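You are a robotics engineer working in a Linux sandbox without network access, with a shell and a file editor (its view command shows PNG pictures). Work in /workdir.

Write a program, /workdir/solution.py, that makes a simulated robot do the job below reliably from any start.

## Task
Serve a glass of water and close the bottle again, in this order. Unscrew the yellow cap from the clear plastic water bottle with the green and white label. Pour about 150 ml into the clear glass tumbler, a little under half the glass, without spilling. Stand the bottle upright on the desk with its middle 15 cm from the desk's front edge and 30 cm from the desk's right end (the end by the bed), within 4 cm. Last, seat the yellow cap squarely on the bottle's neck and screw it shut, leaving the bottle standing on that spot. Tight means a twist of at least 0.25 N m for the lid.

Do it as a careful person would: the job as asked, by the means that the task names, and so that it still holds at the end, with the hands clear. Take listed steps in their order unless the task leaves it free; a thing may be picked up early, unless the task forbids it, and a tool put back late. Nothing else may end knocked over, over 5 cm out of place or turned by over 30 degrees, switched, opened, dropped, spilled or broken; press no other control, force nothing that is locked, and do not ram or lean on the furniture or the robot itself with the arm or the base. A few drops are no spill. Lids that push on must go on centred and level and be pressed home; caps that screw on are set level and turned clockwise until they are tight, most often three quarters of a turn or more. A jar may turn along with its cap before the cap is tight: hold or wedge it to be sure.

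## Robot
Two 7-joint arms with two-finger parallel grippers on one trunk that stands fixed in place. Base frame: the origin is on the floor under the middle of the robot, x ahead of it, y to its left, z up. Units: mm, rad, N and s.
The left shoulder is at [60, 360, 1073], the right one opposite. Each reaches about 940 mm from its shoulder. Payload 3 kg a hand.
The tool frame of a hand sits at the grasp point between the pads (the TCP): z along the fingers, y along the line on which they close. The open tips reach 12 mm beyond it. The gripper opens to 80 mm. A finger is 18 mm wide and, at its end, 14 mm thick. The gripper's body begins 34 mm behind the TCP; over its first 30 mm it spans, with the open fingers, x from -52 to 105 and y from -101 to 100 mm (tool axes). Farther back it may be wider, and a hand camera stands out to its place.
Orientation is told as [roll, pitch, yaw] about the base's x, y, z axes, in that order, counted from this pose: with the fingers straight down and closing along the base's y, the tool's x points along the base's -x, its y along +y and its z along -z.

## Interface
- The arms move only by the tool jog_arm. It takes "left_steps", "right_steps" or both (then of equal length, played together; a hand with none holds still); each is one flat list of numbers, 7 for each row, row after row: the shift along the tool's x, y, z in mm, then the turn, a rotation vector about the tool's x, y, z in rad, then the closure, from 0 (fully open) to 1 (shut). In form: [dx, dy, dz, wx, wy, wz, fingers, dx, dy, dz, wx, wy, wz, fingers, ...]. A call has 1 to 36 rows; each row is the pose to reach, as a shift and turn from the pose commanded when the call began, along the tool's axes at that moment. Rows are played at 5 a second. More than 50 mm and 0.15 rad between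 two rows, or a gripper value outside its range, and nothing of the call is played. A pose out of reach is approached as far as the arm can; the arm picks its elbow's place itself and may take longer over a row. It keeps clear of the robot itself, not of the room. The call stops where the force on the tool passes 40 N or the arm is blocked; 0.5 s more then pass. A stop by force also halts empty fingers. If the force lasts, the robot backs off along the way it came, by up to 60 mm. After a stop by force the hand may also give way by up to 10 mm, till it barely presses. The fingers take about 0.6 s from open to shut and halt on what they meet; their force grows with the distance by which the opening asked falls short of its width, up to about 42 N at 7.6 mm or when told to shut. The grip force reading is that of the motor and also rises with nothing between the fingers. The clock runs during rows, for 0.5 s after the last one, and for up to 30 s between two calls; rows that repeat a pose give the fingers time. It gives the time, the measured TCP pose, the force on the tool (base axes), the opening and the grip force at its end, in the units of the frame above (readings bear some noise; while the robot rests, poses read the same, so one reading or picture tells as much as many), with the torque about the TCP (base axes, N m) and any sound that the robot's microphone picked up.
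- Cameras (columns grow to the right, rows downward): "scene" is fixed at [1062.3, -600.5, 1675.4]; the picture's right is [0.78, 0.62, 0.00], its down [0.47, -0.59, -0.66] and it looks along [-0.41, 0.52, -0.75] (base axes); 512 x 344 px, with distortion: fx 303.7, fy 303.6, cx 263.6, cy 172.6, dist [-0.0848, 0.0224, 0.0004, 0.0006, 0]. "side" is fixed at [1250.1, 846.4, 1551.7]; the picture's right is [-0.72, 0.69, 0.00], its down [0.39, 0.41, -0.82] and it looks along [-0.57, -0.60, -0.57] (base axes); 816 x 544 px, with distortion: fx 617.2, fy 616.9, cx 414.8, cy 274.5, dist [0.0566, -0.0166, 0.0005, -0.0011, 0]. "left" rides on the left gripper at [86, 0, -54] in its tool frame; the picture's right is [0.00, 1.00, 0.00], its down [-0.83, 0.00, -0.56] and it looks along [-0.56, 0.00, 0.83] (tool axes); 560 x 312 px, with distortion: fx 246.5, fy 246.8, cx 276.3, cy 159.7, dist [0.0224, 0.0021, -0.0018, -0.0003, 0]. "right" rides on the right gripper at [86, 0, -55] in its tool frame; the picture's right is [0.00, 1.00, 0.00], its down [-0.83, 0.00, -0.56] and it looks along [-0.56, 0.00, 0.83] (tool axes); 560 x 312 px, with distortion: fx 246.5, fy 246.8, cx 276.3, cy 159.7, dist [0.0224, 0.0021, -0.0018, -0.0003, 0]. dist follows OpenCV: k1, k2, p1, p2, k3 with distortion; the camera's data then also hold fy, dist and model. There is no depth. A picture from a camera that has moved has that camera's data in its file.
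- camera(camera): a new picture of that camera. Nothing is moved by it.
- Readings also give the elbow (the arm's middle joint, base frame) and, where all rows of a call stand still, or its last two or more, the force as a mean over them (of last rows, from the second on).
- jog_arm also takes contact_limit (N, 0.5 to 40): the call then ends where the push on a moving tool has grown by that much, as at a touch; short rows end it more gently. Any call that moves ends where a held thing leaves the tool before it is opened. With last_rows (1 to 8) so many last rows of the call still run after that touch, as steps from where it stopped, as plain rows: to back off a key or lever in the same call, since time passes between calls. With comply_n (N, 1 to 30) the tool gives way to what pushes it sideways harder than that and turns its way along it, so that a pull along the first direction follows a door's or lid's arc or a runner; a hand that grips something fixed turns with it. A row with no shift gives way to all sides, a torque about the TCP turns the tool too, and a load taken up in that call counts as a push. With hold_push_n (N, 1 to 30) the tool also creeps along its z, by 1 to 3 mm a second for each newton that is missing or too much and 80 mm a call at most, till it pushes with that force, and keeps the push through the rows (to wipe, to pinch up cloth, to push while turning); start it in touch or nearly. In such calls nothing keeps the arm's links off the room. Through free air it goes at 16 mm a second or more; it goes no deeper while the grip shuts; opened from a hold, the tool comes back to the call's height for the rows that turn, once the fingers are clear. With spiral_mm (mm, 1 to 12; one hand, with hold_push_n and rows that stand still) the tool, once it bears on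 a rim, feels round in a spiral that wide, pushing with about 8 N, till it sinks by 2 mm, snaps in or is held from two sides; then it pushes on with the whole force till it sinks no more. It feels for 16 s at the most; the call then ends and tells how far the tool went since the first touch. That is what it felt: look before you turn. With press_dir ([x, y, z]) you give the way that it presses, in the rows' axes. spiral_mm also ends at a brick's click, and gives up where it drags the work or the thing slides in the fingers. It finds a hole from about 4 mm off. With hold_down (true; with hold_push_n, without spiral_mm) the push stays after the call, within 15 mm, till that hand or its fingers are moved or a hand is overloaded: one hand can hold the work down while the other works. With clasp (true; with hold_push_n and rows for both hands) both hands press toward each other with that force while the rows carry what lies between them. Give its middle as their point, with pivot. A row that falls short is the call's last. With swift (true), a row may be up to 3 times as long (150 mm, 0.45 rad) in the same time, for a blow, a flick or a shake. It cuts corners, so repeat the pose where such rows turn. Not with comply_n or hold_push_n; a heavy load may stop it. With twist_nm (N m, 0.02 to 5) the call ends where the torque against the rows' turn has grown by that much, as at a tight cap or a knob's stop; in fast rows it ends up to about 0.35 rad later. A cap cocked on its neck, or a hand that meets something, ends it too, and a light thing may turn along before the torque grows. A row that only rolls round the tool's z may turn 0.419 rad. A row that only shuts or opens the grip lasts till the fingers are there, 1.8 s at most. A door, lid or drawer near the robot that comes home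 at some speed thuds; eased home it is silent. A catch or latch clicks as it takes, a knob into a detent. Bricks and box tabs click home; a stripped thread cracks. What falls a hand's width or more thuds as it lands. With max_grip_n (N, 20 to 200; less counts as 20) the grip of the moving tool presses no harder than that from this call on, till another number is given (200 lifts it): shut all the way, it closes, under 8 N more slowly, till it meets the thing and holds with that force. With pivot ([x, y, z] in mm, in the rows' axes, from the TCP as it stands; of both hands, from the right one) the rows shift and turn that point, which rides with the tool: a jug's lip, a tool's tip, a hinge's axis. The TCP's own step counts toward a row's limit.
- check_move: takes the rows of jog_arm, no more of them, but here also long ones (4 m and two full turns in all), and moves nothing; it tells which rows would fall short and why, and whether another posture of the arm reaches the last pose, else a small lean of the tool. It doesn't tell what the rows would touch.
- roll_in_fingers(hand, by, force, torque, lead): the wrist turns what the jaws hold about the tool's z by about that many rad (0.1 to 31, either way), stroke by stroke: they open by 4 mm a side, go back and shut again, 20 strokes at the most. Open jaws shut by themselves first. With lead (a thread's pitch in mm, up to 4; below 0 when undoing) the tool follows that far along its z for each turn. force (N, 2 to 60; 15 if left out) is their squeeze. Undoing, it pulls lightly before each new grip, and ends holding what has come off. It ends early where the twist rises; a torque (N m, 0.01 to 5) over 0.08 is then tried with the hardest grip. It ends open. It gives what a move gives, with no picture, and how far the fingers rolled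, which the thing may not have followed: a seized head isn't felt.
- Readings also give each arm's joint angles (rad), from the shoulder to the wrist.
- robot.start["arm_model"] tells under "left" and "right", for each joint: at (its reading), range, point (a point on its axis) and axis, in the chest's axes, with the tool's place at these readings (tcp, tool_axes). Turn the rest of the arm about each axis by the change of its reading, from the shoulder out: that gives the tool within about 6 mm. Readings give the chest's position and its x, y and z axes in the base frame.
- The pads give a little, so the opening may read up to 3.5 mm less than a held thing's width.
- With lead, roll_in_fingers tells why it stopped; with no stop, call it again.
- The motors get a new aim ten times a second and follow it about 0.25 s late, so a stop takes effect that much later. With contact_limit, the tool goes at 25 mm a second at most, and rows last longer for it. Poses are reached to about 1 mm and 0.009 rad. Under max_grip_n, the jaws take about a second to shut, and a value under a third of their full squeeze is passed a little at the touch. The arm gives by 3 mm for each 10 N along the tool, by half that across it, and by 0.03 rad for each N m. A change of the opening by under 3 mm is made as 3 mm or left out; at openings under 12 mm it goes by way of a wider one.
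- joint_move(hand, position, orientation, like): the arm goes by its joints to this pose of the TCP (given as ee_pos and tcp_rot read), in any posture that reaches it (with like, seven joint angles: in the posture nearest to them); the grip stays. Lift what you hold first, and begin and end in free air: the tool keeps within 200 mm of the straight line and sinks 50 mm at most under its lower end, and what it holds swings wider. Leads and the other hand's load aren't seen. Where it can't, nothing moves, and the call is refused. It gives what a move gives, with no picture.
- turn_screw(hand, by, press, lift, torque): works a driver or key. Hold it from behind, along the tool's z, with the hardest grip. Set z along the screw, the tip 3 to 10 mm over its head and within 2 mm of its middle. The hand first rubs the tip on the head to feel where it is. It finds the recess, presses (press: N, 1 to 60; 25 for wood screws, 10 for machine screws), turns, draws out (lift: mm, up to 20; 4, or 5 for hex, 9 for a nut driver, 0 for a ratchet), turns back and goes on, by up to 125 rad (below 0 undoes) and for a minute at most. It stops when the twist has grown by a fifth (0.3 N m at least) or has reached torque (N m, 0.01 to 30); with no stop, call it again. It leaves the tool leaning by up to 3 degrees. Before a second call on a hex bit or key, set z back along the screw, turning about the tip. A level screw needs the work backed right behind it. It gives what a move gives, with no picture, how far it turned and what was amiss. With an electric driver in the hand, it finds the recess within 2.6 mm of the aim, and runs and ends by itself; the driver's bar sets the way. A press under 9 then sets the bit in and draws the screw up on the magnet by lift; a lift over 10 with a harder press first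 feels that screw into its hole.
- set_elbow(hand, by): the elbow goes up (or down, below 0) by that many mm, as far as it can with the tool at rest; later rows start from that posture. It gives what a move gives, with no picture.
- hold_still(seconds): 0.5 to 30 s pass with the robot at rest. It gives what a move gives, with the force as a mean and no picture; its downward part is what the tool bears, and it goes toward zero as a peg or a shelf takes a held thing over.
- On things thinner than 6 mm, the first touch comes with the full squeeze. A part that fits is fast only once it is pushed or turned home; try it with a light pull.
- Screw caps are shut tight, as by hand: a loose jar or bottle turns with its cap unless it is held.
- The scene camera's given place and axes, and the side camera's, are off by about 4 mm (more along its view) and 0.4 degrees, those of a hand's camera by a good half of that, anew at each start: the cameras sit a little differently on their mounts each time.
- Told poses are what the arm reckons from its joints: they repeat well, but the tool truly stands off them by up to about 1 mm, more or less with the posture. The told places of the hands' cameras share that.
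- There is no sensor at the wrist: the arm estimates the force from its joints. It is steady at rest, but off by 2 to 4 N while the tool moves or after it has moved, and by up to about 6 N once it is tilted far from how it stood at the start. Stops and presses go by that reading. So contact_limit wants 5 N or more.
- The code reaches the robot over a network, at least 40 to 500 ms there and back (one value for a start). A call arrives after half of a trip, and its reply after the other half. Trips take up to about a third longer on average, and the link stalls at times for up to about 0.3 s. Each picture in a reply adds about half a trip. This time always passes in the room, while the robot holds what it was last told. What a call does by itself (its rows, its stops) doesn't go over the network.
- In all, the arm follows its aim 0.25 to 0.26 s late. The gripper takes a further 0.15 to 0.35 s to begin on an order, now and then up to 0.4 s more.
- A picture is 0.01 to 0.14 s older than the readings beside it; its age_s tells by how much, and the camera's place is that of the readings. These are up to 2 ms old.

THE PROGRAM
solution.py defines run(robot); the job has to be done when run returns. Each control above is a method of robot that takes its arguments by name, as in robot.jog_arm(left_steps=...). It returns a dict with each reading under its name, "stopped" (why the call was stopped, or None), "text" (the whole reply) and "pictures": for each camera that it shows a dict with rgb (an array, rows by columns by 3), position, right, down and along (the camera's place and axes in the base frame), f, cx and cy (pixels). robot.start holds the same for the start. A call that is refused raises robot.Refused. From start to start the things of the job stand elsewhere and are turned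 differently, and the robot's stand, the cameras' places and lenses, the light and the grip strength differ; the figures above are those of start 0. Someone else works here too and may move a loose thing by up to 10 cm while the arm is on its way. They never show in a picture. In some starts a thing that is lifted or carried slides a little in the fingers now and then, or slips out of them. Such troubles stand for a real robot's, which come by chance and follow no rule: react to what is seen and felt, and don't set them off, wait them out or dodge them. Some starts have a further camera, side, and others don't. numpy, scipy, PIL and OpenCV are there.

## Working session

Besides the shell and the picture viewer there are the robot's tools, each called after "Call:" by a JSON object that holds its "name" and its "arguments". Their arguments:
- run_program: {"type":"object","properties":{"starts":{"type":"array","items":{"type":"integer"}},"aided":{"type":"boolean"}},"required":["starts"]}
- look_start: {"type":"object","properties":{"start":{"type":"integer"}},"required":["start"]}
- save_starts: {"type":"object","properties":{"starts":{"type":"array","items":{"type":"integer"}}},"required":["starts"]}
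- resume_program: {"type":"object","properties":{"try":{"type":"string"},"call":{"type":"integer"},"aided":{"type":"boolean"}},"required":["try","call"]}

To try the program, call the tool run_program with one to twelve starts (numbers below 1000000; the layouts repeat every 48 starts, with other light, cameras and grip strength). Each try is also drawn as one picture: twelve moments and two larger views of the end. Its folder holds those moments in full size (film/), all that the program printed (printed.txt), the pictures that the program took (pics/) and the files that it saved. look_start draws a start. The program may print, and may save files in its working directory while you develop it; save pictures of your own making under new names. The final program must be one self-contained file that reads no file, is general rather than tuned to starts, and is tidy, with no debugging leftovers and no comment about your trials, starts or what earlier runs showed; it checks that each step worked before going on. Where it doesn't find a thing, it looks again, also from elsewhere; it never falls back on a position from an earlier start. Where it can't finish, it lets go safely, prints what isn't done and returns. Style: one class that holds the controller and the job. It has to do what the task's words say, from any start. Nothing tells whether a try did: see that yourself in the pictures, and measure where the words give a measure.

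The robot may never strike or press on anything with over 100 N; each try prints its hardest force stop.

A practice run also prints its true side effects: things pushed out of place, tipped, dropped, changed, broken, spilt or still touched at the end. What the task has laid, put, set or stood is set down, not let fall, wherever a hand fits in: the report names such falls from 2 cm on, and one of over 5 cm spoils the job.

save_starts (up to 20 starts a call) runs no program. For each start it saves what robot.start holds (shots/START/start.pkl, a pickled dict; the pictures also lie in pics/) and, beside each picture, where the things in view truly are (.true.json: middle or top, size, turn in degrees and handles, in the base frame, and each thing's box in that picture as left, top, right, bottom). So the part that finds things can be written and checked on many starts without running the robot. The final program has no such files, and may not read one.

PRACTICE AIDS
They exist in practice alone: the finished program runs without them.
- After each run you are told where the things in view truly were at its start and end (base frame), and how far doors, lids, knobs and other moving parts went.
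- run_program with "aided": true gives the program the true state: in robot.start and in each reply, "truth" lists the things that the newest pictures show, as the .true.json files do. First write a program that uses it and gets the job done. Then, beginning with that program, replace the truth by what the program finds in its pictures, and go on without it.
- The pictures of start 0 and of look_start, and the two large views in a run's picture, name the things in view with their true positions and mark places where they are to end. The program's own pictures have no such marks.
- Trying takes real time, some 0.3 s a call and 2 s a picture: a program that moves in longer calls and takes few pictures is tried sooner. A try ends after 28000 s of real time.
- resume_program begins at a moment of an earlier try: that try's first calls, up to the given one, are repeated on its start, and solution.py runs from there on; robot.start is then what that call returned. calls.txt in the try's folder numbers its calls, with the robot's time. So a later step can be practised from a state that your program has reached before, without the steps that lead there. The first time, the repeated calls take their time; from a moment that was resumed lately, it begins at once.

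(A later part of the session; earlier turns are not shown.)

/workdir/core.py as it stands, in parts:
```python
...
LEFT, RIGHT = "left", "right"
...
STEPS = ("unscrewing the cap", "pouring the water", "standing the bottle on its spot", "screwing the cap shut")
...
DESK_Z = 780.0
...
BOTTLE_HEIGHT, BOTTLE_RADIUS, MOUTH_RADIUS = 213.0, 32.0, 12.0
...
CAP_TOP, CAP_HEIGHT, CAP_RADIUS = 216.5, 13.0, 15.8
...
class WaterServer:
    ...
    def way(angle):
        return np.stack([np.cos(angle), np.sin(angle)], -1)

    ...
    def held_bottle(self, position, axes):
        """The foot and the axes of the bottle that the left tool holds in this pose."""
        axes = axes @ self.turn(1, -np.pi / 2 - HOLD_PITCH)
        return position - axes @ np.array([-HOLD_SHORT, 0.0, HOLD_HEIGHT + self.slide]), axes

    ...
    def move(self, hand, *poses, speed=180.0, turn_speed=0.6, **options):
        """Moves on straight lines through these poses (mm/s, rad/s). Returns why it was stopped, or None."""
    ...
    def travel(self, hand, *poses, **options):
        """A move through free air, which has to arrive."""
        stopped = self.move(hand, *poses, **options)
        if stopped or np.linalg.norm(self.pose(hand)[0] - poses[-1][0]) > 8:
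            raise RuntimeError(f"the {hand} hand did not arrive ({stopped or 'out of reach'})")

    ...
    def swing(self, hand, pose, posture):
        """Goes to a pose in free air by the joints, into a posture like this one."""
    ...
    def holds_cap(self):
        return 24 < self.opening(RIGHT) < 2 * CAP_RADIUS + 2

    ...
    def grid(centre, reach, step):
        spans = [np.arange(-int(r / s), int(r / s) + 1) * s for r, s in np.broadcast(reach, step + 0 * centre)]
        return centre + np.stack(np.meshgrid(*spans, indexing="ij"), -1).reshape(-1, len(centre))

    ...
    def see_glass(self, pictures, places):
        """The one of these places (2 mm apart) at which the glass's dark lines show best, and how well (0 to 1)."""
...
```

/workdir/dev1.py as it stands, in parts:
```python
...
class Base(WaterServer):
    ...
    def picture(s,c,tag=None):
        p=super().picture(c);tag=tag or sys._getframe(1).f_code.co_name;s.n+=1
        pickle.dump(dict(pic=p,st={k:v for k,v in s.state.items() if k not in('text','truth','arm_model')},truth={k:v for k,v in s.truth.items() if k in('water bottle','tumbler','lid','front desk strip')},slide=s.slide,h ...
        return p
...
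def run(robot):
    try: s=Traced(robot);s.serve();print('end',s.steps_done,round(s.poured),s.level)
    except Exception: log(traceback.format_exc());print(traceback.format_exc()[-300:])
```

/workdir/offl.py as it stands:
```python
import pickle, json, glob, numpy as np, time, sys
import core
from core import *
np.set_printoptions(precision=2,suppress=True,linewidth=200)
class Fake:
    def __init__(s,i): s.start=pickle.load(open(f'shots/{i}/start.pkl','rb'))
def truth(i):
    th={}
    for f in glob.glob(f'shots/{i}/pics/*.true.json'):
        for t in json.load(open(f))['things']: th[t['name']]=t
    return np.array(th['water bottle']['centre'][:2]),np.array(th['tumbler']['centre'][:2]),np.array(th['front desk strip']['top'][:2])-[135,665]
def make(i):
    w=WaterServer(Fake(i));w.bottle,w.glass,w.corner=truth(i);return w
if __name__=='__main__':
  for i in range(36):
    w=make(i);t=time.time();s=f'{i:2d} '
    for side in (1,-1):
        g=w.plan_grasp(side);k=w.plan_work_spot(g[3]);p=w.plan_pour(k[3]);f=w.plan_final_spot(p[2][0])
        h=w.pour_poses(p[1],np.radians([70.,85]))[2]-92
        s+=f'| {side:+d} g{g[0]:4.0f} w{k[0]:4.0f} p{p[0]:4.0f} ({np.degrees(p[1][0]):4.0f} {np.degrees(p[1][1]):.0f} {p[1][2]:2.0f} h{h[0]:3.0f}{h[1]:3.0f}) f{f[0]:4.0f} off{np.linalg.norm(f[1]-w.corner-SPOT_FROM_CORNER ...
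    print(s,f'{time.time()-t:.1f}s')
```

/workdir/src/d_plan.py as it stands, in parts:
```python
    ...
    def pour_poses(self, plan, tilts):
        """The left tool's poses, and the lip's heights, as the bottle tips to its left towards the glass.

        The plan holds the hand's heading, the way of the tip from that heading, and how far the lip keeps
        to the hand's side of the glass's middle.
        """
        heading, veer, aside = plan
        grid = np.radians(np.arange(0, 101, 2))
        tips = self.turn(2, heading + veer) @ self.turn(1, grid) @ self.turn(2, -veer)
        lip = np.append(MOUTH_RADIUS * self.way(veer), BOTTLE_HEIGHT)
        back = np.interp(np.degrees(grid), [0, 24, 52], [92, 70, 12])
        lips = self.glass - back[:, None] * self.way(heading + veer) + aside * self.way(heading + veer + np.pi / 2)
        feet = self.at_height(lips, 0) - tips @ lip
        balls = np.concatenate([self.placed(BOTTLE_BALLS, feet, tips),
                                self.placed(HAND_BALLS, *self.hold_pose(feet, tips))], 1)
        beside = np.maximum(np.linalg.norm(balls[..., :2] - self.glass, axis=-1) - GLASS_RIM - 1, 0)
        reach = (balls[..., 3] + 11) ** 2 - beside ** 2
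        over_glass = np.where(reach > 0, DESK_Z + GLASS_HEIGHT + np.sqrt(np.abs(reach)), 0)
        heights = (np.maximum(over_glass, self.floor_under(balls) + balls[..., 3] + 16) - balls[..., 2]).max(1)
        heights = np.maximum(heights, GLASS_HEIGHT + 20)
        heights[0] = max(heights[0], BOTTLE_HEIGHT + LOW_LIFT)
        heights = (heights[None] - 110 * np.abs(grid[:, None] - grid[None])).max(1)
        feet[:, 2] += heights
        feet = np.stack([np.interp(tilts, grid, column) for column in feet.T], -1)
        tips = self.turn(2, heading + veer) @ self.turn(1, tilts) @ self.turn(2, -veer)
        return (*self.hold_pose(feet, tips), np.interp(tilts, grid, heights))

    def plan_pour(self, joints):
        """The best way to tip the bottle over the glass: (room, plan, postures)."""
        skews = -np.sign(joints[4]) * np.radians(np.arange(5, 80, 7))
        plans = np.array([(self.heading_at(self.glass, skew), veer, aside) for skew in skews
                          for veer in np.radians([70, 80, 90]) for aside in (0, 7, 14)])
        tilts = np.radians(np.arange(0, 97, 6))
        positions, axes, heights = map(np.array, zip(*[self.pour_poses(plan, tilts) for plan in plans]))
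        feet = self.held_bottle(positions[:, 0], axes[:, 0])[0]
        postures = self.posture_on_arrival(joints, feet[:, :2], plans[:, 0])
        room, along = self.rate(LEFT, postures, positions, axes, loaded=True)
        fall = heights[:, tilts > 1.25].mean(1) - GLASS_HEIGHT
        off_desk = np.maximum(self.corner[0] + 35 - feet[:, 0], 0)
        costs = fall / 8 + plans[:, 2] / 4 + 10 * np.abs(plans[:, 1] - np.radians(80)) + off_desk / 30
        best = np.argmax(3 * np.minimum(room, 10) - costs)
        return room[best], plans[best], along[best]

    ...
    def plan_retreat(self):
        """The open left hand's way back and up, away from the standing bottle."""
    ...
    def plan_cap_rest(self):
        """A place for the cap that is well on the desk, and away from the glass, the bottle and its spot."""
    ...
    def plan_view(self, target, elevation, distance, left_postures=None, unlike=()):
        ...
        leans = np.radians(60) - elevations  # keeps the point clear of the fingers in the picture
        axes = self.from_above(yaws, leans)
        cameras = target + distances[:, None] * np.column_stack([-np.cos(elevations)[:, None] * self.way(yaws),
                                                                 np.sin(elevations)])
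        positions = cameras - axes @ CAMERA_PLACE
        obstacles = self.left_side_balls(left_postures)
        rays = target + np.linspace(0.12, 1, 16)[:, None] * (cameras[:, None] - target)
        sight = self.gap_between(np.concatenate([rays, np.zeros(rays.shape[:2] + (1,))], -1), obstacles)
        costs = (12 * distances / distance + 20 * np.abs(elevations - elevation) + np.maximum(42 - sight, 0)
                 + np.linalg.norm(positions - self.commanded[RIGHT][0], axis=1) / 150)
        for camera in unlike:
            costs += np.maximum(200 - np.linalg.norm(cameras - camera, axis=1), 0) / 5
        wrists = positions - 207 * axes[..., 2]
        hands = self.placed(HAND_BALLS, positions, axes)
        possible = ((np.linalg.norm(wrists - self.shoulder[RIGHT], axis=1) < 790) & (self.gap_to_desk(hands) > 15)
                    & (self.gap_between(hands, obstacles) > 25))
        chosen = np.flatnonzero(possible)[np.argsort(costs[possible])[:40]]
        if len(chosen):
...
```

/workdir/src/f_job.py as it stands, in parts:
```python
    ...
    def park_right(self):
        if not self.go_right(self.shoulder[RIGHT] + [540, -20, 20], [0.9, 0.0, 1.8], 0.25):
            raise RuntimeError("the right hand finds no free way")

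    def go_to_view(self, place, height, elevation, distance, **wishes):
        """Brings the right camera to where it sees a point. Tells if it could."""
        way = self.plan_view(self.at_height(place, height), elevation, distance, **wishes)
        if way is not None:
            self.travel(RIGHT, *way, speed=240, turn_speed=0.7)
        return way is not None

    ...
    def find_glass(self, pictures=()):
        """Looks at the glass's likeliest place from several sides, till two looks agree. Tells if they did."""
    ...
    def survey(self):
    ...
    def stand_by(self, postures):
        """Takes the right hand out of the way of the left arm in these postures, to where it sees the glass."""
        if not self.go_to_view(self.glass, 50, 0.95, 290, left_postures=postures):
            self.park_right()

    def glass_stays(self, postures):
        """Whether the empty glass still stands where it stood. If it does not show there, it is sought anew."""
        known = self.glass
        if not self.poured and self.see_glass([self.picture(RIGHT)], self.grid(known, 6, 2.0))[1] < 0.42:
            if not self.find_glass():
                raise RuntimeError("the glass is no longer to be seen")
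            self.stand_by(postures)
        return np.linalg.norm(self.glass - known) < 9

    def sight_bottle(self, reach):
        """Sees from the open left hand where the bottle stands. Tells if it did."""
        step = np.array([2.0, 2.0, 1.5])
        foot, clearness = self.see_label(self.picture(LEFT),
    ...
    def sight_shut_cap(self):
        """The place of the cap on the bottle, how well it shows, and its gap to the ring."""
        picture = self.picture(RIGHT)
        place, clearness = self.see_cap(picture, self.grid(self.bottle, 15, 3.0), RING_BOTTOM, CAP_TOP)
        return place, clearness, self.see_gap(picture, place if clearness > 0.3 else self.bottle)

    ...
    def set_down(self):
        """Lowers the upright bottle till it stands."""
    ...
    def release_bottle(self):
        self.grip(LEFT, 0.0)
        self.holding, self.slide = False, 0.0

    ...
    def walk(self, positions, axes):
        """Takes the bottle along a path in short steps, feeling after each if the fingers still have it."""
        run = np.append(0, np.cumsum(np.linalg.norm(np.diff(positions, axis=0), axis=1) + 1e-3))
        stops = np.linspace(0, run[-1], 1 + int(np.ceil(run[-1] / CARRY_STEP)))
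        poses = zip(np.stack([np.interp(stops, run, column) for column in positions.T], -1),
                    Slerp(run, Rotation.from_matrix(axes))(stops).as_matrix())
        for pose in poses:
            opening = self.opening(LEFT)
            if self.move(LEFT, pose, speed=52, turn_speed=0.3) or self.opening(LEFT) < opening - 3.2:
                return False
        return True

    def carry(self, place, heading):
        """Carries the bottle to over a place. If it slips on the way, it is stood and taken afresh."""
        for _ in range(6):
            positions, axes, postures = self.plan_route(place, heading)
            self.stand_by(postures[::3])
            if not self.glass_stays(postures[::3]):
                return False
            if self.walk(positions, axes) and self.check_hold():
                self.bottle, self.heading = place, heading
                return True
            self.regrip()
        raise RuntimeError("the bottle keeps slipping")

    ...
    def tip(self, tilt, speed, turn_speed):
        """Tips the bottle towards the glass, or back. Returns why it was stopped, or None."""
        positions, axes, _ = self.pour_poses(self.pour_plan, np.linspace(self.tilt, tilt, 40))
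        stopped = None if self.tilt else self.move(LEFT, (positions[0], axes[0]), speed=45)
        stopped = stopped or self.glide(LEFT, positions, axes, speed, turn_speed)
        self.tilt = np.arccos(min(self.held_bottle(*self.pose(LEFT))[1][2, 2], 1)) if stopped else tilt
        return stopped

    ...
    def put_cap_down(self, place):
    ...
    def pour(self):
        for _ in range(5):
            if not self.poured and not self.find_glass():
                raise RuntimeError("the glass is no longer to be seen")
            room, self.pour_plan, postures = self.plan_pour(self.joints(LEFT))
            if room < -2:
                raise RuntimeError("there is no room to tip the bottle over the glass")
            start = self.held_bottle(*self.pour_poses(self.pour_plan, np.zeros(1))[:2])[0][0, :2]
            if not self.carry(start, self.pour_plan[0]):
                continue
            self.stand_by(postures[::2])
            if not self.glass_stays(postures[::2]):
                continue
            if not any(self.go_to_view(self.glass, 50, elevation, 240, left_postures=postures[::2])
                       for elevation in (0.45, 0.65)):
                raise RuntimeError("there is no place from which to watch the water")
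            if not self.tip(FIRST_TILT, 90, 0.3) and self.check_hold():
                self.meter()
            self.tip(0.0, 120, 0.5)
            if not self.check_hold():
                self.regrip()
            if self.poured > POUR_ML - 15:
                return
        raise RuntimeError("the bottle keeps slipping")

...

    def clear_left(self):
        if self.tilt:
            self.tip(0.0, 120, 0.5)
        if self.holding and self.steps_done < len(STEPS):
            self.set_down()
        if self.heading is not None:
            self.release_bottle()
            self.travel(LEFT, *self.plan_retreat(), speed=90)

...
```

```bash
cd /workdir && cat mock.py mk.sh dev1.py build.py
```

```text
"""kinematic stand-in for the robot: checks flow, reach and clearances; no physics, no real pictures"""
import os, pickle, numpy as np, sys, time, traceback, importlib
from scipy.spatial.transform import Rotation
import core
from core import *
from offl import truth
class Refused(Exception): pass
class Mock:
    Refused=Refused
    def __init__(m,i,events=None):
        m.start=pickle.load(open(f'shots/{i}/start.pkl','rb'));m.w=w=WaterServer(m)
        m.rng=np.random.default_rng(i+int(os.environ.get('SEED',0)));m.limp=False;m.bottle,w.glass,w.corner=truth(i);m.bottle=m.bottle.astype(float)
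        m.q={h:w.joints(h) for h in(LEFT,RIGHT)};m.cmd={h:w.pose(h) for h in m.q};m.open={h:80. for h in m.q}
        m.off={h:w.pose(h)[0]-w.links(h,m.q[h])[3] for h in m.q}
        m.t=0;m.calls=0;m.foot=w.at_height(m.bottle,0);m.axes=np.eye(3);m.bheld=None;m.cheld=None;m.capon=True;m.cap=None;m.capaxes=np.eye(3)
        m.worst={};m.bias={h:m.rng.normal(0,2,3)*[1,1,0] for h in m.q};m.vol=0;m.onset=np.radians(77);m.events=events or {};m.notes=[]
        m.start.update(m.reply(None))
    def pose(m,h):
        f,_,_,t=m.w.links(h,m.q[h]);return t+m.off[h],f[6]
    def cappos(m): return m.foot+m.axes[:,2]*210 if m.capon else m.cap
    def truth(m):
        tl=lambda A:round(np.degrees(np.arccos(np.clip(A[2,2],-1,1))))
        return [dict(name='water bottle',centre=list(m.foot+m.axes[:,2]*106.5),tilt=tl(m.axes)),dict(name='tumbler',centre=[*m.w.glass,826.],tilt=0),dict(name='lid',centre=list(m.cappos()),tilt=tl(m.axes if m.capon else m.capaxes)),dict(name='front desk strip',top=[*(m.w.corner+[135,665]),780])]
    def reply(m,stop,**k):
        m.calls+=1;r=dict(stopped=stop,text=stop or '',t=round(m.t,1),truth=m.truth(),**k)
        for h in m.q:
            p,A=m.pose(h);r[h+'_ee_pos']=np.round(p,1).tolist();r[h+'_tcp_rot']=Rotation.from_matrix(A@FINGERS_DOWN).as_euler('xyz').tolist();r[h+'_joint angles']=m.q[h].tolist();r[h+'_grip_width']=m.open[h];r[h+'_finger_force']=0;r[h+'_contact_force']=[0,0,0];r[h+'_mean force']=[0,0,m.vol/102]
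        return r
    def note(m,k,v):
        if v<m.worst.get(k,(1e9,))[0]:
            f=sys._getframe();names=[]
            while f: names.append(f.f_code.co_name);f=f.f_back
            m.worst[k]=(round(float(v)),'<'.join([n for n in names if n not in('note','step','jog_arm','play','move','travel','glide','shift','serve','run','<module>','go','joint_move','swing','f')][:2]))
    def step(m,h):
        w=m.w;p,A=m.pose(h)
        if h==LEFT and m.bheld: m.foot=p+A@m.bheld[0];m.axes=A@m.bheld[1];m.axes[2,2]>.999 and m.note('bedge',m.foot[0]-w.corner[0])
        if h==RIGHT and m.cheld: m.cap=p+A@m.cheld[0];m.capaxes=A@m.cheld[1];m.note('capedge',(m.cap[:2]-w.corner).min());m.note('capglass',np.linalg.norm(m.cap[:2]-w.glass))
        B=w.arm_balls(h,m.q[h]);B[:,:3]+=m.off[h];o=RIGHT if h==LEFT else LEFT;O=w.arm_balls(o,m.q[o]);O[:,:3]+=m.off[o];bb=w.placed(BOTTLE_BALLS,m.foot,m.axes)
        m.note(h[0]+'desk',w.gap_to_desk(B));m.note(h[0]+'glass',w.gap_to_glass(B));m.note('arms',w.gap_between(B,O));m.note('bglass',w.gap_to_glass(bb))
        m.note(h[0]+'bottle',w.gap_between(np.delete(B,[28,29,30,31],0),bb))
    def flow(m,dt):
        m.t+=dt;tilt=np.arccos(np.clip(m.axes[2,2],-1,1));eq=np.degrees(tilt-m.onset)*19
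        if eq>m.vol and not m.capon: m.vol+=(eq-m.vol)*(1-np.exp(-dt/3.5))
    def fingers(m,h,c):
        p,A=m.pose(h);want=80*(1-c)
        if h==LEFT:
            if m.limp and c>.9: return
            m.limp=False
            near=np.linalg.norm(np.cross(p-m.foot,m.axes[:,2]))<14
            if want<60 and (m.bheld or near): m.bheld=m.bheld or (A.T@(m.foot-p),A.T@m.axes);m.open[h]=58.;return
            if m.bheld: m.bheld=None;m.note('drop',780-m.foot[2]);m.foot[2]=780;m.axes=np.eye(3)
        if not(h==LEFT and not m.capon and False):
            near=np.linalg.norm(p-m.cappos())<15 and h==RIGHT
            if want<32 and near:
                if not m.capon: m.cheld=m.cheld or (A.T@(m.cap-p),A.T@m.capaxes)
                m.open[h]=30.7;return
            if h==RIGHT and m.cheld:
                m.cheld=None;m.note('capdrop',786.5-m.cap[2]);m.cap[2]=786.5
                if abs(m.capaxes[2,2])>.6: m.capaxes=np.diag([1.,1,1] if m.capaxes[2,2]>0 else [1.,-1,-1])
        m.open[h]=want
    def jog_arm(m,left_steps=None,right_steps=None,contact_limit=None,**k):
        h=LEFT if left_steps else RIGHT;rows=np.array(left_steps or right_steps).reshape(-1,7);assert len(rows)<=36
        p0,A0=m.cmd[h];P=p0+rows[:,:3]@A0.T;AA=A0@Rotation.from_rotvec(rows[:,3:6]).as_matrix();pp,pa=p0,A0;stop=None
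        for p,A in zip(P,AA):
            if np.linalg.norm(p-pp)>50.01 or Rotation.from_matrix(A@pa.T).magnitude()>.1501: raise Refused('row too long')
            pp,pa=p,A
        for n,(p,A,c) in enumerate(zip(P,AA,rows[:,6])):
            q,miss=m.w.follow(h,m.q[h],(p-m.off[h])[None,None],A[None,None]);m.q[h]=q[0,0];m.note(h[0]+'miss',-miss[0,0]);m.cmd[h]=(p,A);m.step(h);m.fingers(h,c);m.flow(.2)
            if contact_limit and (h==LEFT and m.bheld and m.foot[2]<779.5 or h==RIGHT and (p[2]<792.5 or m.cheld and np.linalg.norm(m.cap[:2]-m.foot[:2])<20 and m.cap[2]<993.5)): stop='the force on the tool changed by as much as was asked';break
            stop=m.event(h)
            if stop: break
        m.flow(.9);return m.reply(stop)
    def event(m,h):
        e=m.events
        if h==RIGHT and m.cheld and 'cap' in e:
            e['cap'][0]-=1
            if e['cap'][0]<0:
                _,d,flip=e.pop('cap');m.cheld=None;m.cap=np.append(m.cap[:2]+d,786.5);m.capaxes=np.diag([1.,flip,flip]);m.open[h]=5.;m.notes.append(f'cap fell at {m.cap[:2].round()}');return 'the held thing left the tool'
        if h==LEFT and m.bheld and 'bottle' in e and m.foot[2]>790 and m.axes[2,2]>.99:
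            e['bottle']-=1
            if e['bottle']<0: e.pop('bottle');m.bheld=None;m.foot[2]=780;m.open[h]=51.;m.limp=True;m.notes.append('bottle fell')
        if h==LEFT and m.bheld and 'glass' in e:
            e['glass'][0]-=1
            if e['glass'][0]<0:
                d=e.pop('glass')[1];g=m.w.glass+d
                if np.linalg.norm(g-m.foot[:2])>150 and 45<g[0]-m.w.corner[0]<240 and np.linalg.norm(g-m.w.corner-SPOT_FROM_CORNER)>100: m.w.glass=g;m.notes.append('glass moved')
    def joint_move(m,hand,position,orientation,like=None):
        A=Rotation.from_euler('xyz',orientation).as_matrix()@FINGERS_DOWN;p=np.array(position)
        q,miss=m.w.follow(hand,np.array(like),np.repeat((p-m.off[hand])[None,None],4,1),np.repeat(A[None,None],4,1));m.note('swingmiss',-miss[0,-1])
        q0=m.q[hand]
        for s in np.linspace(0,1,12): m.q[hand]=q0+s*(q[0,-1]-q0);m.step(hand)
        m.cmd[hand]=m.pose(hand);m.flow(5);return m.reply(None)
    def roll_in_fingers(m,hand,by,force=15,torque=None,lead=None):
        p,A=m.pose(hand);m.flow(25);m.note('capaim',-np.linalg.norm(p[:2]-m.foot[:2]))
        if by<0:
            m.cap=m.cappos();m.capon=False;m.cheld=(A.T@(m.cap-p),A.T);m.open[hand]=31.;goal=p+[0,0,8];dq=-1.9;why='it has come off its thread and is still held'
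        else: m.cheld=None;m.capon=True;m.open[hand]=48.;goal=p-[0,0,3];dq=.6;why='the twist at the wrist rose to the torque asked for'
        m.q[hand][6]+=dq;m.q[hand]=m.w.follow(hand,m.q[hand],(goal-m.off[hand])[None,None],m.pose(hand)[1][None,None])[0][0,0];m.cmd[hand]=m.pose(hand);m.step(hand)
        return m.reply(why,**{'fingers rolled':by*.5})
    def hold_still(m,seconds): m.flow(seconds+.85);return m.reply(None)
    def camera(m,camera):
        m.flow(.35);p,A=m.pose(camera if camera in m.q else RIGHT)
        pic=dict(rgb=np.zeros((8,8,3),np.uint8),position=p+A@[86,0,-55],right=A@[0,1,0],down=A@[-.83,0,-.56],along=A@[-.56,0,.83],f=246.5,cx=276.,cy=160.)
        pic['A']=A;pic['hand']=camera;pic['true']=pic['position'].copy();pic['position']=pic['position']+A@m.bias[camera];return dict(m.reply(None),pictures={camera:pic})

def seeing(m,cls):
    def vis(s,p,P):
        u,v=s.project(p,P)
        if not(8<u<552 and 8<v<304 and (P-p['position'])@p['along']>20): return False
        if p['hand']==RIGHT:
            ray=P+np.linspace(0,1,40)[:,None]*(p['true']-P);ray=ray[np.linalg.norm(ray-P,axis=1)>45]
            if len(ray) and m.w.gap_between(np.column_stack([ray,np.zeros(len(ray))]),np.vstack([m.w.arm_balls(LEFT,m.q[LEFT]),m.w.placed(BOTTLE_BALLS,m.foot,m.axes)]))<0: return False
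        return True
    def found(s,p,P,places,tol=5):
        x=P[:2]+(p['position']-p['true'])[:2]+m.rng.normal(0,.4,2)
        return (x,.85) if vis(s,p,P) and np.linalg.norm(places[:,:2]-x,axis=1).min()<tol else (places[m.rng.integers(len(places)),:2],.2)
    class T(cls):
        def see_corner(s,p): return m.w.corner+6+m.rng.normal(0,3,2),.9
        def see_glass(s,ps,places): return max((found(s,p,m.w.at_height(m.w.glass,70),places) for p in ps),key=lambda r:r[1])
        def see_cap(s,p,places,bottom,top):
            c=m.cappos();return found(s,p,c,places) if (c[2]>900)==(bottom>100) and not m.cheld else (places[0],.1)
        def see_ring(s,p,g): return found(s,p,m.foot+m.axes[:,2]*201,g[None],20)
        def see_hollow(s,p,pl): return m.capaxes[2,2]<0
        def see_gap(s,p,pl): return 0. if m.capon else min(12,m.cap[2]-989.5) if m.cheld and np.linalg.norm(m.cap[:2]-m.foot[:2])<8 else 12.
        def sight_held_bottle(s,*a):
            s.picture(LEFT);f,A=s.held_bottle(*s.pose(LEFT));d=(m.foot-f)@A-[0,0,s.slide]+[6,(m.bias[LEFT]-s.mount_error[LEFT])[1],0];return d,.8 if abs(d[2])<12 else .2
        def see_label(s,p,feet,step):
            x,c=found(s,p,m.foot+[0,0,65],feet);return np.append(x,780),c
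        def far_wall(s,*a): return np.zeros((len(LEVELS),1,3))
        def water_level(s,*a): return np.interp(m.vol,[s.volume(h) for h in range(11,90)],range(11,90))+m.rng.normal(0,1) if m.vol>8 else 0.
        def picture(s,c): return WaterServer.picture(s,c)
    return T
if __name__=='__main__':
    import io,contextlib
    os.makedirs('/tmp/mock',exist_ok=True)
    ev=eval(sys.argv[2]) if len(sys.argv)>2 else (lambda i:{})
    for i in eval(sys.argv[1]):
        src=open('core.py').read()+open('dev1.py').read().replace("open('log.txt'",f"open('/tmp/mock/log{i}.txt'").replace('class Traced(Base)','class Traced(SEE(Base))')
        m=Mock(i,ev(i));t=time.time();S=dict(SEE=lambda c:seeing(m,c));exec(compile(src,'solution.py','exec'),S)
        w=S['Traced'](m);out=io.StringIO()
        try:
            with contextlib.redirect_stdout(out): w.serve()
            res='ok' if not out.getvalue() else 'FAIL '+out.getvalue().replace('\n',' ')
        except Exception as e: res='FAIL '+repr(e)+' @'+'<'.join(f'{f.name}:{f.lineno}' for f in traceback.extract_tb(e.__traceback__)[::-1][:4])
        m.note('off',-np.linalg.norm(m.foot[:2]-m.w.corner-SPOT_FROM_CORNER));m.note('vol',-abs(m.vol-150))
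        lim=dict(ldesk=3,rdesk=-3,lglass=3,rglass=3,arms=2,bglass=5,lbottle=-6,rbottle=2,lmiss=-2,rmiss=-2,swingmiss=-2,capedge=45,capglass=70,drop=-4,capdrop=-14,capaim=-4,off=-32,vol=-12,bedge=30)
        print(i,res,f't={m.t:.0f} calls={m.calls} cpu={time.time()-t:.0f} vol={m.vol:.0f} off={-m.worst["off"][0]}',{k:v for k,v in m.worst.items() if v[0]<lim[k]},*m.notes,flush=True)
#!/bin/bash
cd /workdir
OMP_NUM_THREADS=1 python3 mock.py "range(0,36,2)" "${1:-lambda i:{\}}" > /tmp/m1.txt 2>&1 & OMP_NUM_THREADS=1 python3 mock.py "range(1,36,2)" "${1:-lambda i:{\}}" > /tmp/m2.txt 2>&1; wait
sort -n /tmp/m1.txt /tmp/m2.txt | grep -v ' ok .*{}' | cut -c1-330; echo "clean: $(cat /tmp/m1.txt /tmp/m2.txt | grep -c ' ok .*{}')"
import pickle, sys, traceback
np.set_printoptions(precision=2,suppress=True,linewidth=200)
LOG=open('log.txt','w')
def log(*a): print(*a,file=LOG,flush=True)
def short(v):
    if isinstance(v,tuple): return '('+', '.join(short(x) for x in v)+')'
    if isinstance(v,(float,np.floating)): return f'{v:.2f}'
    if isinstance(v,np.ndarray): return str(np.round(v,1)) if v.size<8 else '..'
    if isinstance(v,(list,dict)) or callable(v): return '..'
    return str(v)[:70]
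class Base(WaterServer):
    def __init__(s,robot):
        s.truth={};s.n=0;s.depth=0;super().__init__(robot)
    def take_reply(s,r,resync=()):
        for t in (r.get('truth') or []):
            o=s.truth.get(t['name'])
            if o and t['name']=='tumbler' and np.linalg.norm(np.subtract(o['centre'],t['centre']))>1.8: log('!! GLASS MOVED',o['centre'],t['centre'],s.state.get('t'))
            s.truth[t['name']]=t
        x=' | '.join(l for l in r['text'].split('\n') if not l.startswith(('left_','right_','chest','t:','left joints','right joints','taken')))
        if x and 't' in r: log('   >> t',r['t'],x.replace('; the commanded pose now lies on the row\'s line, as far along as the tool got','').replace('; the commanded pose is now the measured one','')[:230],'L',r['left_ee_pos'],r['left_grip_width'],'R',r['right_ee_pos'],r['right_grip_width'])
        return super().take_reply(r,resync)
    def picture(s,c,tag=None):
        p=super().picture(c);tag=tag or sys._getframe(1).f_code.co_name;s.n+=1
        pickle.dump(dict(pic=p,st={k:v for k,v in s.state.items() if k not in('text','truth','arm_model')},truth={k:v for k,v in s.truth.items() if k in('water bottle','tumbler','lid','front desk strip')},slide=s.slide,hold=s.held_bottle(*s.pose(LEFT)),own={k:getattr(s,k) for k in('glass','bottle','cap','corner','level','poured','tilt','first_hold')},err={k:v.copy() for k,v in s.mount_error.items()}),open(f'{s.n:03d}_{tag}_{c}.pkl','wb'))
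        return p
    def tc(s,n): return np.array(s.truth[n]['centre'])
    def tell(s,name):
        T=s.truth
        if name=='see_glass' and 'tumbler' in T: return f"true {T['tumbler']['centre'][:2]}"
        if name in('see_cap','see_gap') and 'lid' in T: return f"true {T['lid']['centre']} {T['lid']['tilt']}"
        if name in('sight_bottle','see_ring') and 'water bottle' in T: return f"true {T['water bottle']['centre']} {T['water bottle']['tilt']}"+(f" lid {T['lid']['centre']}" if name=='see_ring' else f" own {np.round(s.bottle,1)}")
        if name=='sight_held_bottle':
            f,A=s.held_bottle(*s.pose(LEFT));return f"open {s.opening(LEFT)}"+(f" true {np.round(A.T@(s.tc('water bottle')-f)-[0,0,106.5+s.slide],1)} {T['water bottle']['tilt']}" if 'water bottle' in T else '')
        if name=='water_level': return f"tilt {np.degrees(s.tilt):.1f} poured {s.poured:.0f}"
        if name=='centre_over_cap': return f"err {s.mount_error}"
        if name in('meter','pour'): return f"poured {s.poured:.0f} level {s.level} {s.volume(s.level):.0f}"
        return ''
def traced(name):
    def f(s,*a,**k):
        big=not name.startswith(('see_','sight_','water_','plan_'))
        if big: log('  '*s.depth+f"{name} t={s.state['t']}",*map(short,a));s.depth+=1
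        try: r=getattr(super(Traced,s),name)(*a,**k)
        finally: s.depth-=big
        x=s.tell(name)
        if not big or r is not None or x: log('  '*s.depth+f"#{s.n} {name} ->",short(r),x)
        return r
    return f
class Traced(Base): pass
for _n in 'see_corner see_glass see_cap see_ring see_gap see_hollow sight_bottle sight_held_bottle water_level plan_grasp plan_pour plan_stand find_glass find_cap centre_over_cap take_bottle set_down regrip carry unscrew put_cap_down pick_cap turn_cap_over lay_cap_aside seat_cap tighten meter pour stand_on_spot close_bottle clear_left clear_right park_right'.split(): setattr(Traced,_n,traced(_n))
def run(robot):
    try: s=Traced(robot);s.serve();print('end',s.steps_done,round(s.poured),s.level)
    except Exception: log(traceback.format_exc());print(traceback.format_exc()[-300:])
import sys
parts=['a_head','b_geom','c_ctrl','d_plan','e_see','f_job']
import os
src=''.join(open(f'src/{p}.py').read() for p in parts if os.path.exists(f'src/{p}.py'))
open('core.py','w').write(src)
open('solution.py','w').write(src+''.join('\n\n'+open(f).read() for f in sys.argv[1:]))
```

```bash
cd /workdir && python3 build.py dev1.py && time ./mk.sh
```

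```text
1 ok t=265 calls=159 cpu=3 vol=146 off=2 {'bedge': (-62, 'tip<pour')}
4 ok t=264 calls=157 cpu=3 vol=136 off=19 {'arms': (-8, 'clear_left'), 'bedge': (4, 'walk<carry'), 'vol': (-14, '')}
5 ok t=261 calls=150 cpu=3 vol=143 off=1 {'arms': (-7, 'clear_left'), 'bedge': (7, 'walk<carry')}
6 ok t=275 calls=157 cpu=4 vol=147 off=3 {'arms': (-5, 'clear_left'), 'bedge': (-16, 'tip<pour')}
7 ok t=264 calls=160 cpu=3 vol=147 off=5 {'bedge': (3, 'walk<carry')}
10 ok t=252 calls=149 cpu=3 vol=146 off=12 {'bedge': (15, 'tip<pour'), 'capglass': (47, 'carry_cap<put_cap_down')}
11 ok t=246 calls=147 cpu=3 vol=143 off=17 {'bedge': (6, 'walk<carry')}
12 ok t=288 calls=165 cpu=4 vol=134 off=13 {'arms': (-6, 'clear_left'), 'bedge': (-29, 'tip<pour'), 'vol': (-16, '')}
14 ok t=292 calls=168 cpu=3 vol=146 off=10 {'bedge': (-48, 'tip<pour')}
16 ok t=280 calls=163 cpu=4 vol=146 off=2 {'bedge': (-18, 'tip<pour')}
19 ok t=229 calls=133 cpu=3 vol=136 off=1 {'capedge': (25, 'roll_in_fingers<roll'), 'bedge': (26, 'walk<carry'), 'vol': (-14, '')}
20 ok t=252 calls=151 cpu=3 vol=146 off=11 {'arms': (-6, 'clear_left')}
23 ok t=274 calls=156 cpu=3 vol=145 off=5 {'bedge': (-21, 'tip<pour')}
26 ok t=247 calls=147 cpu=3 vol=144 off=7 {'arms': (-8, 'clear_left')}
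30 ok t=276 calls=158 cpu=3 vol=139 off=5 {'bedge': (-29, 'tip<pour')}
31 ok t=296 calls=173 cpu=3 vol=146 off=4 {'arms': (-7, 'clear_left'), 'bedge': (-47, 'tip<pour')}
33 FAIL Gave up: the glass is no longer to be seen. Not done: pouring the water, standing the bottle on its spot, screwing the cap shut.  t=149 calls=84 cpu=2 vol=0 off=77 {'off': (-77, ''), 'vol': (-150, '')}
clean: 19
real	0m59.855s
user	1m51.247s
sys	0m1.549s
```

```bash
cd /workdir && grep water_level /tmp/mock/log12.txt | tail -22; tail -32 /tmp/mock/log33.txt | cut -c1-160
```

```text
    #0 water_level -> 0.00 tilt 62.0 poured 0
    #0 water_level -> 0.00 tilt 64.0 poured 0
    #0 water_level -> 0.00 tilt 66.0 poured 0
    #0 water_level -> 0.00 tilt 68.0 poured 0
    #0 water_level -> 0.00 tilt 70.0 poured 0
    #0 water_level -> 0.00 tilt 72.0 poured 0
    #0 water_level -> 0.00 tilt 74.0 poured 0
    #0 water_level -> 0.00 tilt 76.0 poured 0
    #0 water_level -> 0.00 tilt 78.0 poured 0
    #0 water_level -> 19.13 tilt 80.1 poured 0
    #0 water_level -> 26.51 tilt 80.9 poured 34
    #0 water_level -> 32.64 tilt 82.0 poured 56
    #0 water_level -> 37.74 tilt 83.0 poured 77
    #0 water_level -> 43.50 tilt 84.2 poured 95
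    #0 water_level -> 48.88 tilt 85.2 poured 115
    #0 water_level -> 53.45 tilt 85.2 poured 136
pour t=101.0
  find_glass t=101.0
    #0 see_glass -> ([914.  -42.9], 0.85) true [np.float64(914.0), np.float64(-44.0)]
    #0 see_glass -> ([913.8 -42.8], 0.85) true [np.float64(914.0), np.float64(-44.0)]
    #0 see_glass -> ([914.1 -43.1], 0.85) true [np.float64(914.0), np.float64(-44.0)]
    #0 see_glass -> ([914.4 -42.7], 0.85) true [np.float64(914.0), np.float64(-44.0)]
  #0 find_glass -> True 
  #0 plan_pour -> (11.00, [-0.8  1.4  0. ], ..) 
  carry t=108.3 [ 829.7 -103.7] -0.77
    #0 see_glass -> ([914.2 -42.9], 0.85) true [np.float64(914.0), np.float64(-44.0)]
    #0 sight_held_bottle -> ([ 6.1 -0.1 -0. ], 0.80) open 58.0 true [ 0.1  0.7 -0. ] 0
  #0 carry -> True 
  #0 see_glass -> ([914.1 -37. ], 0.20) true [np.float64(914.0), np.float64(-44.0)]
  find_glass t=122.6
    #0 see_glass -> ([920.1 -49. ], 0.20) true [np.float64(914.0), np.float64(-44.0)]
    #0 see_glass -> ([811.7 464.9], 0.20) true [np.float64(914.0), np.float64(-44.0)]
    #0 see_glass -> ([920.1 -49. ], 0.20) true [np.float64(914.0), np.float64(-44.0)]
    #0 see_glass -> ([829.7 532.9], 0.20) true [np.float64(914.0), np.float64(-44.0)]
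    #0 see_glass -> ([916.1 -47. ], 0.20) true [np.float64(914.0), np.float64(-44.0)]
    #0 see_glass -> ([873.7 232.9], 0.20) true [np.float64(914.0), np.float64(-44.0)]
    #0 see_glass -> ([913.5 -43.6], 0.85) true [np.float64(914.0), np.float64(-44.0)]
    #0 see_glass -> ([913.3 -42.7], 0.85) true [np.float64(914.0), np.float64(-44.0)]
    #0 see_glass -> ([921.5 -45.6], 0.20) true [np.float64(914.0), np.float64(-44.0)]
    #0 see_glass -> ([737.7 464.9], 0.20) true [np.float64(914.0), np.float64(-44.0)]
    #0 see_glass -> ([905.5 -41.6], 0.20) true [np.float64(914.0), np.float64(-44.0)]
    #0 see_glass -> ([869.7 440.9], 0.20) true [np.float64(914.0), np.float64(-44.0)]
  #0 find_glass -> False 
clear_left t=138.5
  set_down t=138.5
   >> t 141.0 the force on the tool changed by as much as was asked L [826.8, -101.0, 908.9] 58.0 R [715.3, -241.7, 1302.6] 56.0
clear_right t=146.9
  park_right t=146.9
```

```bash
cd /workdir && python3 - <<'EOF'
import re
p='src/d_plan.py';s=open(p).read()
s=s.replace("""        back = np.interp(np.degrees(grid), [0, 24, 52], [92, 70, 12])
        lips = self.glass - back[:, None] * self.way(heading + veer) + aside * self.way(heading + veer + np.pi / 2)
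""","""        back = np.interp(np.degrees(grid), [0, 24, 52], [92, 70, 12])
        over_desk = np.arccos(np.clip((self.glass[0] - self.corner[0] - 52 - aside) / back[0], -1, 1))
        first = heading + veer if abs(heading + veer) > over_desk else over_desk
        towards = np.interp(np.degrees(grid), [0, 44], [first, heading + veer])
        lips = self.glass - back[:, None] * self.way(towards) + aside * self.way(towards + np.pi / 2)
""")
s=s.replace("""        off_desk = np.maximum(self.corner[0] + 35 - feet[:, 0], 0)
        costs = fall / 8 + plans[:, 2] / 4 + 10 * np.abs(plans[:, 1] - np.radians(80)) + off_desk / 30
""","""        costs = fall / 8 + plans[:, 2] / 4 + 10 * np.abs(plans[:, 1] - np.radians(80)) + heights[:, 0] / 3
""")
s=s.replace("""np.maximum(42 - sight, 0)
                 + np.linalg.norm(positions - self.commanded[RIGHT][0], axis=1) / 150)""","""np.maximum(42 - sight, 0)
                 + 3 * np.maximum(15 - sight, 0) + np.linalg.norm(positions - self.commanded[RIGHT][0], axis=1) / 150)""")
open(p,'w').write(s)
p='src/f_job.py';s=open(p).read()
s=s.replace("""            self.stand_by(postures[::2])
            if not self.glass_stays(postures[::2]):
                continue
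            if not any(self.go_to_view(self.glass, 50, elevation, 240, left_postures=postures[::2])
                       for elevation in (0.45, 0.65)):
                raise RuntimeError("there is no place from which to watch the water")
""","""            if not self.glass_stays(lambda: self.watch_water(postures[::2])):
                continue
""")
s=s.replace("""    def glass_stays(self, postures):
        \"\"\"Whether the empty glass still stands where it stood. If it does not show there, it is sought anew.\"\"\"
        known = self.glass
        if not self.poured and self.see_glass([self.picture(RIGHT)], self.grid(known, 6, 2.0))[1] < 0.42:
            if not self.find_glass():
                raise RuntimeError("the glass is no longer to be seen")
            self.stand_by(postures)
        return np.linalg.norm(self.glass - known) < 9
""","""    def watch_water(self, postures):
        \"\"\"Takes the right hand to where it sees the glass from the side while the left arm takes these postures.\"\"\"
        if not any(self.go_to_view(self.glass, 50, elevation, 240, left_postures=postures) for elevation in (0.45, 0.65)):
            raise RuntimeError("there is no place from which to watch the water")

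    def glass_stays(self, take_view, postures):
        \"\"\"Takes a view of the empty glass and tells if it stands where it stood. If not, it is sought anew.\"\"\"
        known = self.glass
        take_view(postures)
        if not self.poured and self.see_glass([self.picture(RIGHT)], self.grid(known, 6, 2.0))[1] < 0.42:
            if not self.find_glass():
                raise RuntimeError("the glass is no longer to be seen")
            take_view(postures)
        return np.linalg.norm(self.glass - known) < 9
""")
s=s.replace("self.glass_stays(lambda: self.watch_water(postures[::2]))","self.glass_stays(self.watch_water, postures[::2])")
s=s.replace("""            self.stand_by(postures)
            self.swing(LEFT, high, first)
            if not self.glass_stays(postures):
                continue
            self.travel(LEFT, behind)
""","""            if not self.glass_stays(self.stand_by, postures):
                continue
            self.swing(LEFT, high, first)
            self.travel(LEFT, behind)
""")
s=s.replace("""            self.stand_by(postures[::3])
            if not self.glass_stays(postures[::3]):
                return False
""","""            if not self.glass_stays(self.stand_by, postures[::3]):
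                return False
""")
s=s.replace("""        for pose in poses:
            opening = self.opening(LEFT)
            if self.move(LEFT, pose, speed=52, turn_speed=0.3) or self.opening(LEFT) < opening - 3.2:
                return False
        return True
""","""        slipped = False
        for pose in poses:
            opening = self.opening(LEFT)
            slipped |= bool(self.move(LEFT, pose, speed=52, turn_speed=0.3)) or self.opening(LEFT) < opening - 3.2
            foot = self.held_bottle(*pose)[0][:2]
            if slipped and foot[0] > self.corner[0] + 25 and np.linalg.norm(foot - self.glass) > 78:
                break
        return not slipped
""")
old=s[s.index("    def clear_left(self):"):s.index("def run(robot)")]
new='''    def ground_bottle(self):
        if self.tilt:
            self.tip(0.0, 120, 0.5)
        if self.holding and self.steps_done < len(STEPS):
            self.set_down()

    def clear_right(self):
        if self.holds_cap() and self.closure[RIGHT] == 1:
            self.put_cap_down(self.plan_cap_rest())
        if self.glass is not None:
            self.park_right()

    def clear_left(self):
        if self.closure[LEFT] or self.pose(LEFT)[0][2] < DESK_Z + BOTTLE_HEIGHT:
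            self.release_bottle()
            self.travel(LEFT, *self.plan_retreat(), speed=90)

    def last_look(self):
        if self.steps_done == len(STEPS) and self.go_to_view(self.bottle, CAP_TOP, 0.9, 200):
            if self.sight_shut_cap()[1] < 0.4:
                print("The shut bottle no longer shows on its spot.")

    def serve(self):
        try:
            self.survey()
            for step in (self.open_bottle, self.pour, self.stand_on_spot, self.close_bottle):
                step()
                self.steps_done += 1
        except (RuntimeError, self.robot.Refused) as trouble:
            print(f"Gave up: {trouble}. Not done: {', '.join(STEPS[self.steps_done:])}.")
        for step in (self.ground_bottle, self.clear_right, self.clear_left, self.last_look):
            try:
                step()
            except (RuntimeError, self.robot.Refused) as trouble:
                print(f"Could not let go cleanly: {trouble}.")


'''
s=s.replace(old,new)
open(p,'w').write(s)
EOF
python3 build.py dev1.py && time ./mk.sh
```

```text
1 ok t=270 calls=157 cpu=3 vol=146 off=2 {'bedge': (29, 'tip<pour')}
4 ok t=252 calls=152 cpu=3 vol=145 off=19 {'bedge': (4, 'walk<carry')}
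5 ok t=258 calls=148 cpu=3 vol=143 off=1 {'bedge': (7, 'walk<carry')}
6 ok t=268 calls=152 cpu=3 vol=147 off=3 {'bedge': (-13, 'walk<carry')}
7 ok t=260 calls=156 cpu=3 vol=143 off=5 {'bedge': (3, 'walk<carry')}
10 ok t=252 calls=148 cpu=3 vol=146 off=12 {'bedge': (14, 'walk<carry'), 'capglass': (47, 'carry_cap<put_cap_down')}
11 ok t=240 calls=143 cpu=3 vol=135 off=17 {'bedge': (6, 'walk<carry'), 'vol': (-15, '')}
12 ok t=273 calls=152 cpu=4 vol=134 off=13 {'bedge': (-27, 'walk<carry'), 'vol': (-16, '')}
15 FAIL Gave up: the glass is no longer to be seen. Not done: pouring the water, standing the bottle on its spot, screwing the cap shut.  t=146 calls=81 cpu=2 vol=0 off=296 {'off': (-296, ''), 'vol': (-150, '')}
19 ok t=229 calls=133 cpu=3 vol=136 off=1 {'capedge': (25, 'roll_in_fingers<roll'), 'bedge': (26, 'walk<carry'), 'vol': (-14, '')}
clean: 26
real	0m58.006s
user	1m49.357s
sys	0m1.311s
```

```bash
cd /workdir && tail -26 /tmp/mock/log15.txt | cut -c1-130; python3 - <<'EOF'
from offl import truth
import numpy as np
for i in (4,5,6,7,10,11,12,15):
    b,g,c=truth(i);print(i,'bottle',(b-c).round(),'glass',(g-c).round(),'corner',c)
EOF
for i in 4 6 12; do grep -E "carry t|plan_pour|plan_stand" /tmp/mock/log$i.txt | tail -5; done
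```

```text
    #0 see_glass -> ([888.8 246.6], 0.85) true [np.float64(890.0), np.float64(247.0)]
    #0 see_glass -> ([889.5 246.4], 0.85) true [np.float64(890.0), np.float64(247.0)]
    #0 see_glass -> ([890.1 247. ], 0.85) true [np.float64(890.0), np.float64(247.0)]
    #0 see_glass -> ([889.7 247.3], 0.85) true [np.float64(890.0), np.float64(247.0)]
  #0 find_glass -> True 
  #0 plan_pour -> (11.00, [-0.5  1.4  0. ], ..) 
  carry t=107.9 [827.2 163.5] -0.47
    #0 see_glass -> ([888.9 247.3], 0.85) true [np.float64(890.0), np.float64(247.0)]
    #0 sight_held_bottle -> ([ 5.8  0.1 -0. ], 0.80) open 58.0 true [-0.2  2.2 -0. ] 0
  #0 carry -> True 
  #0 see_glass -> ([889.4 252.8], 0.20) true [np.float64(890.0), np.float64(247.0)]
  find_glass t=123.7
    #0 see_glass -> ([879.4 248.8], 0.20) true [np.float64(890.0), np.float64(247.0)]
    #0 see_glass -> ([889.7 106.1], 0.20) true [np.float64(890.0), np.float64(247.0)]
    #0 see_glass -> ([893.4 248.8], 0.20) true [np.float64(890.0), np.float64(247.0)]
    #0 see_glass -> ([ 749.7 -111.9], 0.20) true [np.float64(890.0), np.float64(247.0)]
    #0 see_glass -> ([899.4 236.8], 0.20) true [np.float64(890.0), np.float64(247.0)]
    #0 see_glass -> ([809.7 538.1], 0.20) true [np.float64(890.0), np.float64(247.0)]
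    #0 see_glass -> ([897.4 252.8], 0.20) true [np.float64(890.0), np.float64(247.0)]
    #0 see_glass -> ([749.7 410.1], 0.20) true [np.float64(890.0), np.float64(247.0)]
  #0 find_glass -> False 
set_down t=134.3
   >> t 136.8 the force on the tool changed by as much as was asked L [823.6, 165.3, 908.9] 58.0 R [580.2, 118.7, 1265.6] 56.0
clear_right t=136.8
  park_right t=136.8
clear_left t=140.5
4 bottle [ 41. 745.] glass [ 96. 485.] corner [ 670. -480.]
5 bottle [ 67. 698.] glass [100. 460.] corner [ 620. -480.]
6 bottle [ 93. 717.] glass [ 85. 487.] corner [ 620. -480.]
7 bottle [160. 972.] glass [ 95. 676.] corner [ 570. -430.]
10 bottle [213. 560.] glass [107. 513.] corner [ 620. -530.]
11 bottle [ 35. 635.] glass [101. 500.] corner [ 670. -480.]
12 bottle [ 29. 751.] glass [ 70. 452.] corner [ 620. -480.]
15 bottle [ 65. 701.] glass [220. 677.] corner [ 670. -430.]
carry t=35.7 [ 724.1 -173.6] -1.15
  #0 plan_pour -> (11.00, [-0.9  1.4  0. ], ..) 
  carry t=120.5 [710.5 -80.3] -0.92
  #0 plan_stand -> (18.45, [ 804.4 -170.1], -1.09, [ 0.5  1.2  0.1  0.8  2.   0.5 -2.3]) 
  carry t=174.0 [ 804.4 -170.1] -1.09
carry t=36.3 [ 678.  -169.5] -1.18
  #0 plan_pour -> (10.45, [-0.8  1.4  0. ], ..) 
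  carry t=129.2 [664.8 -86.3] -0.83
  #0 plan_stand -> (23.40, [ 773.  -174.5], -0.85, [ 0.5  1.1  0.2  1.   2.6  0.4 -2.8]) 
  carry t=186.2 [ 773.  -174.5] -0.85
carry t=36.3 [ 674.1 -213. ] -1.22
  #0 plan_pour -> (11.00, [-0.9  1.4  0. ], ..) 
  carry t=132.4 [ 660.7 -123.9] -0.88
  #0 plan_stand -> (18.34, [ 769.1 -192. ], -0.87, [ 0.5  1.1  0.2  0.9  2.5  0.4 -2.8]) 
  carry t=188.2 [ 769.1 -192. ] -0.87
```

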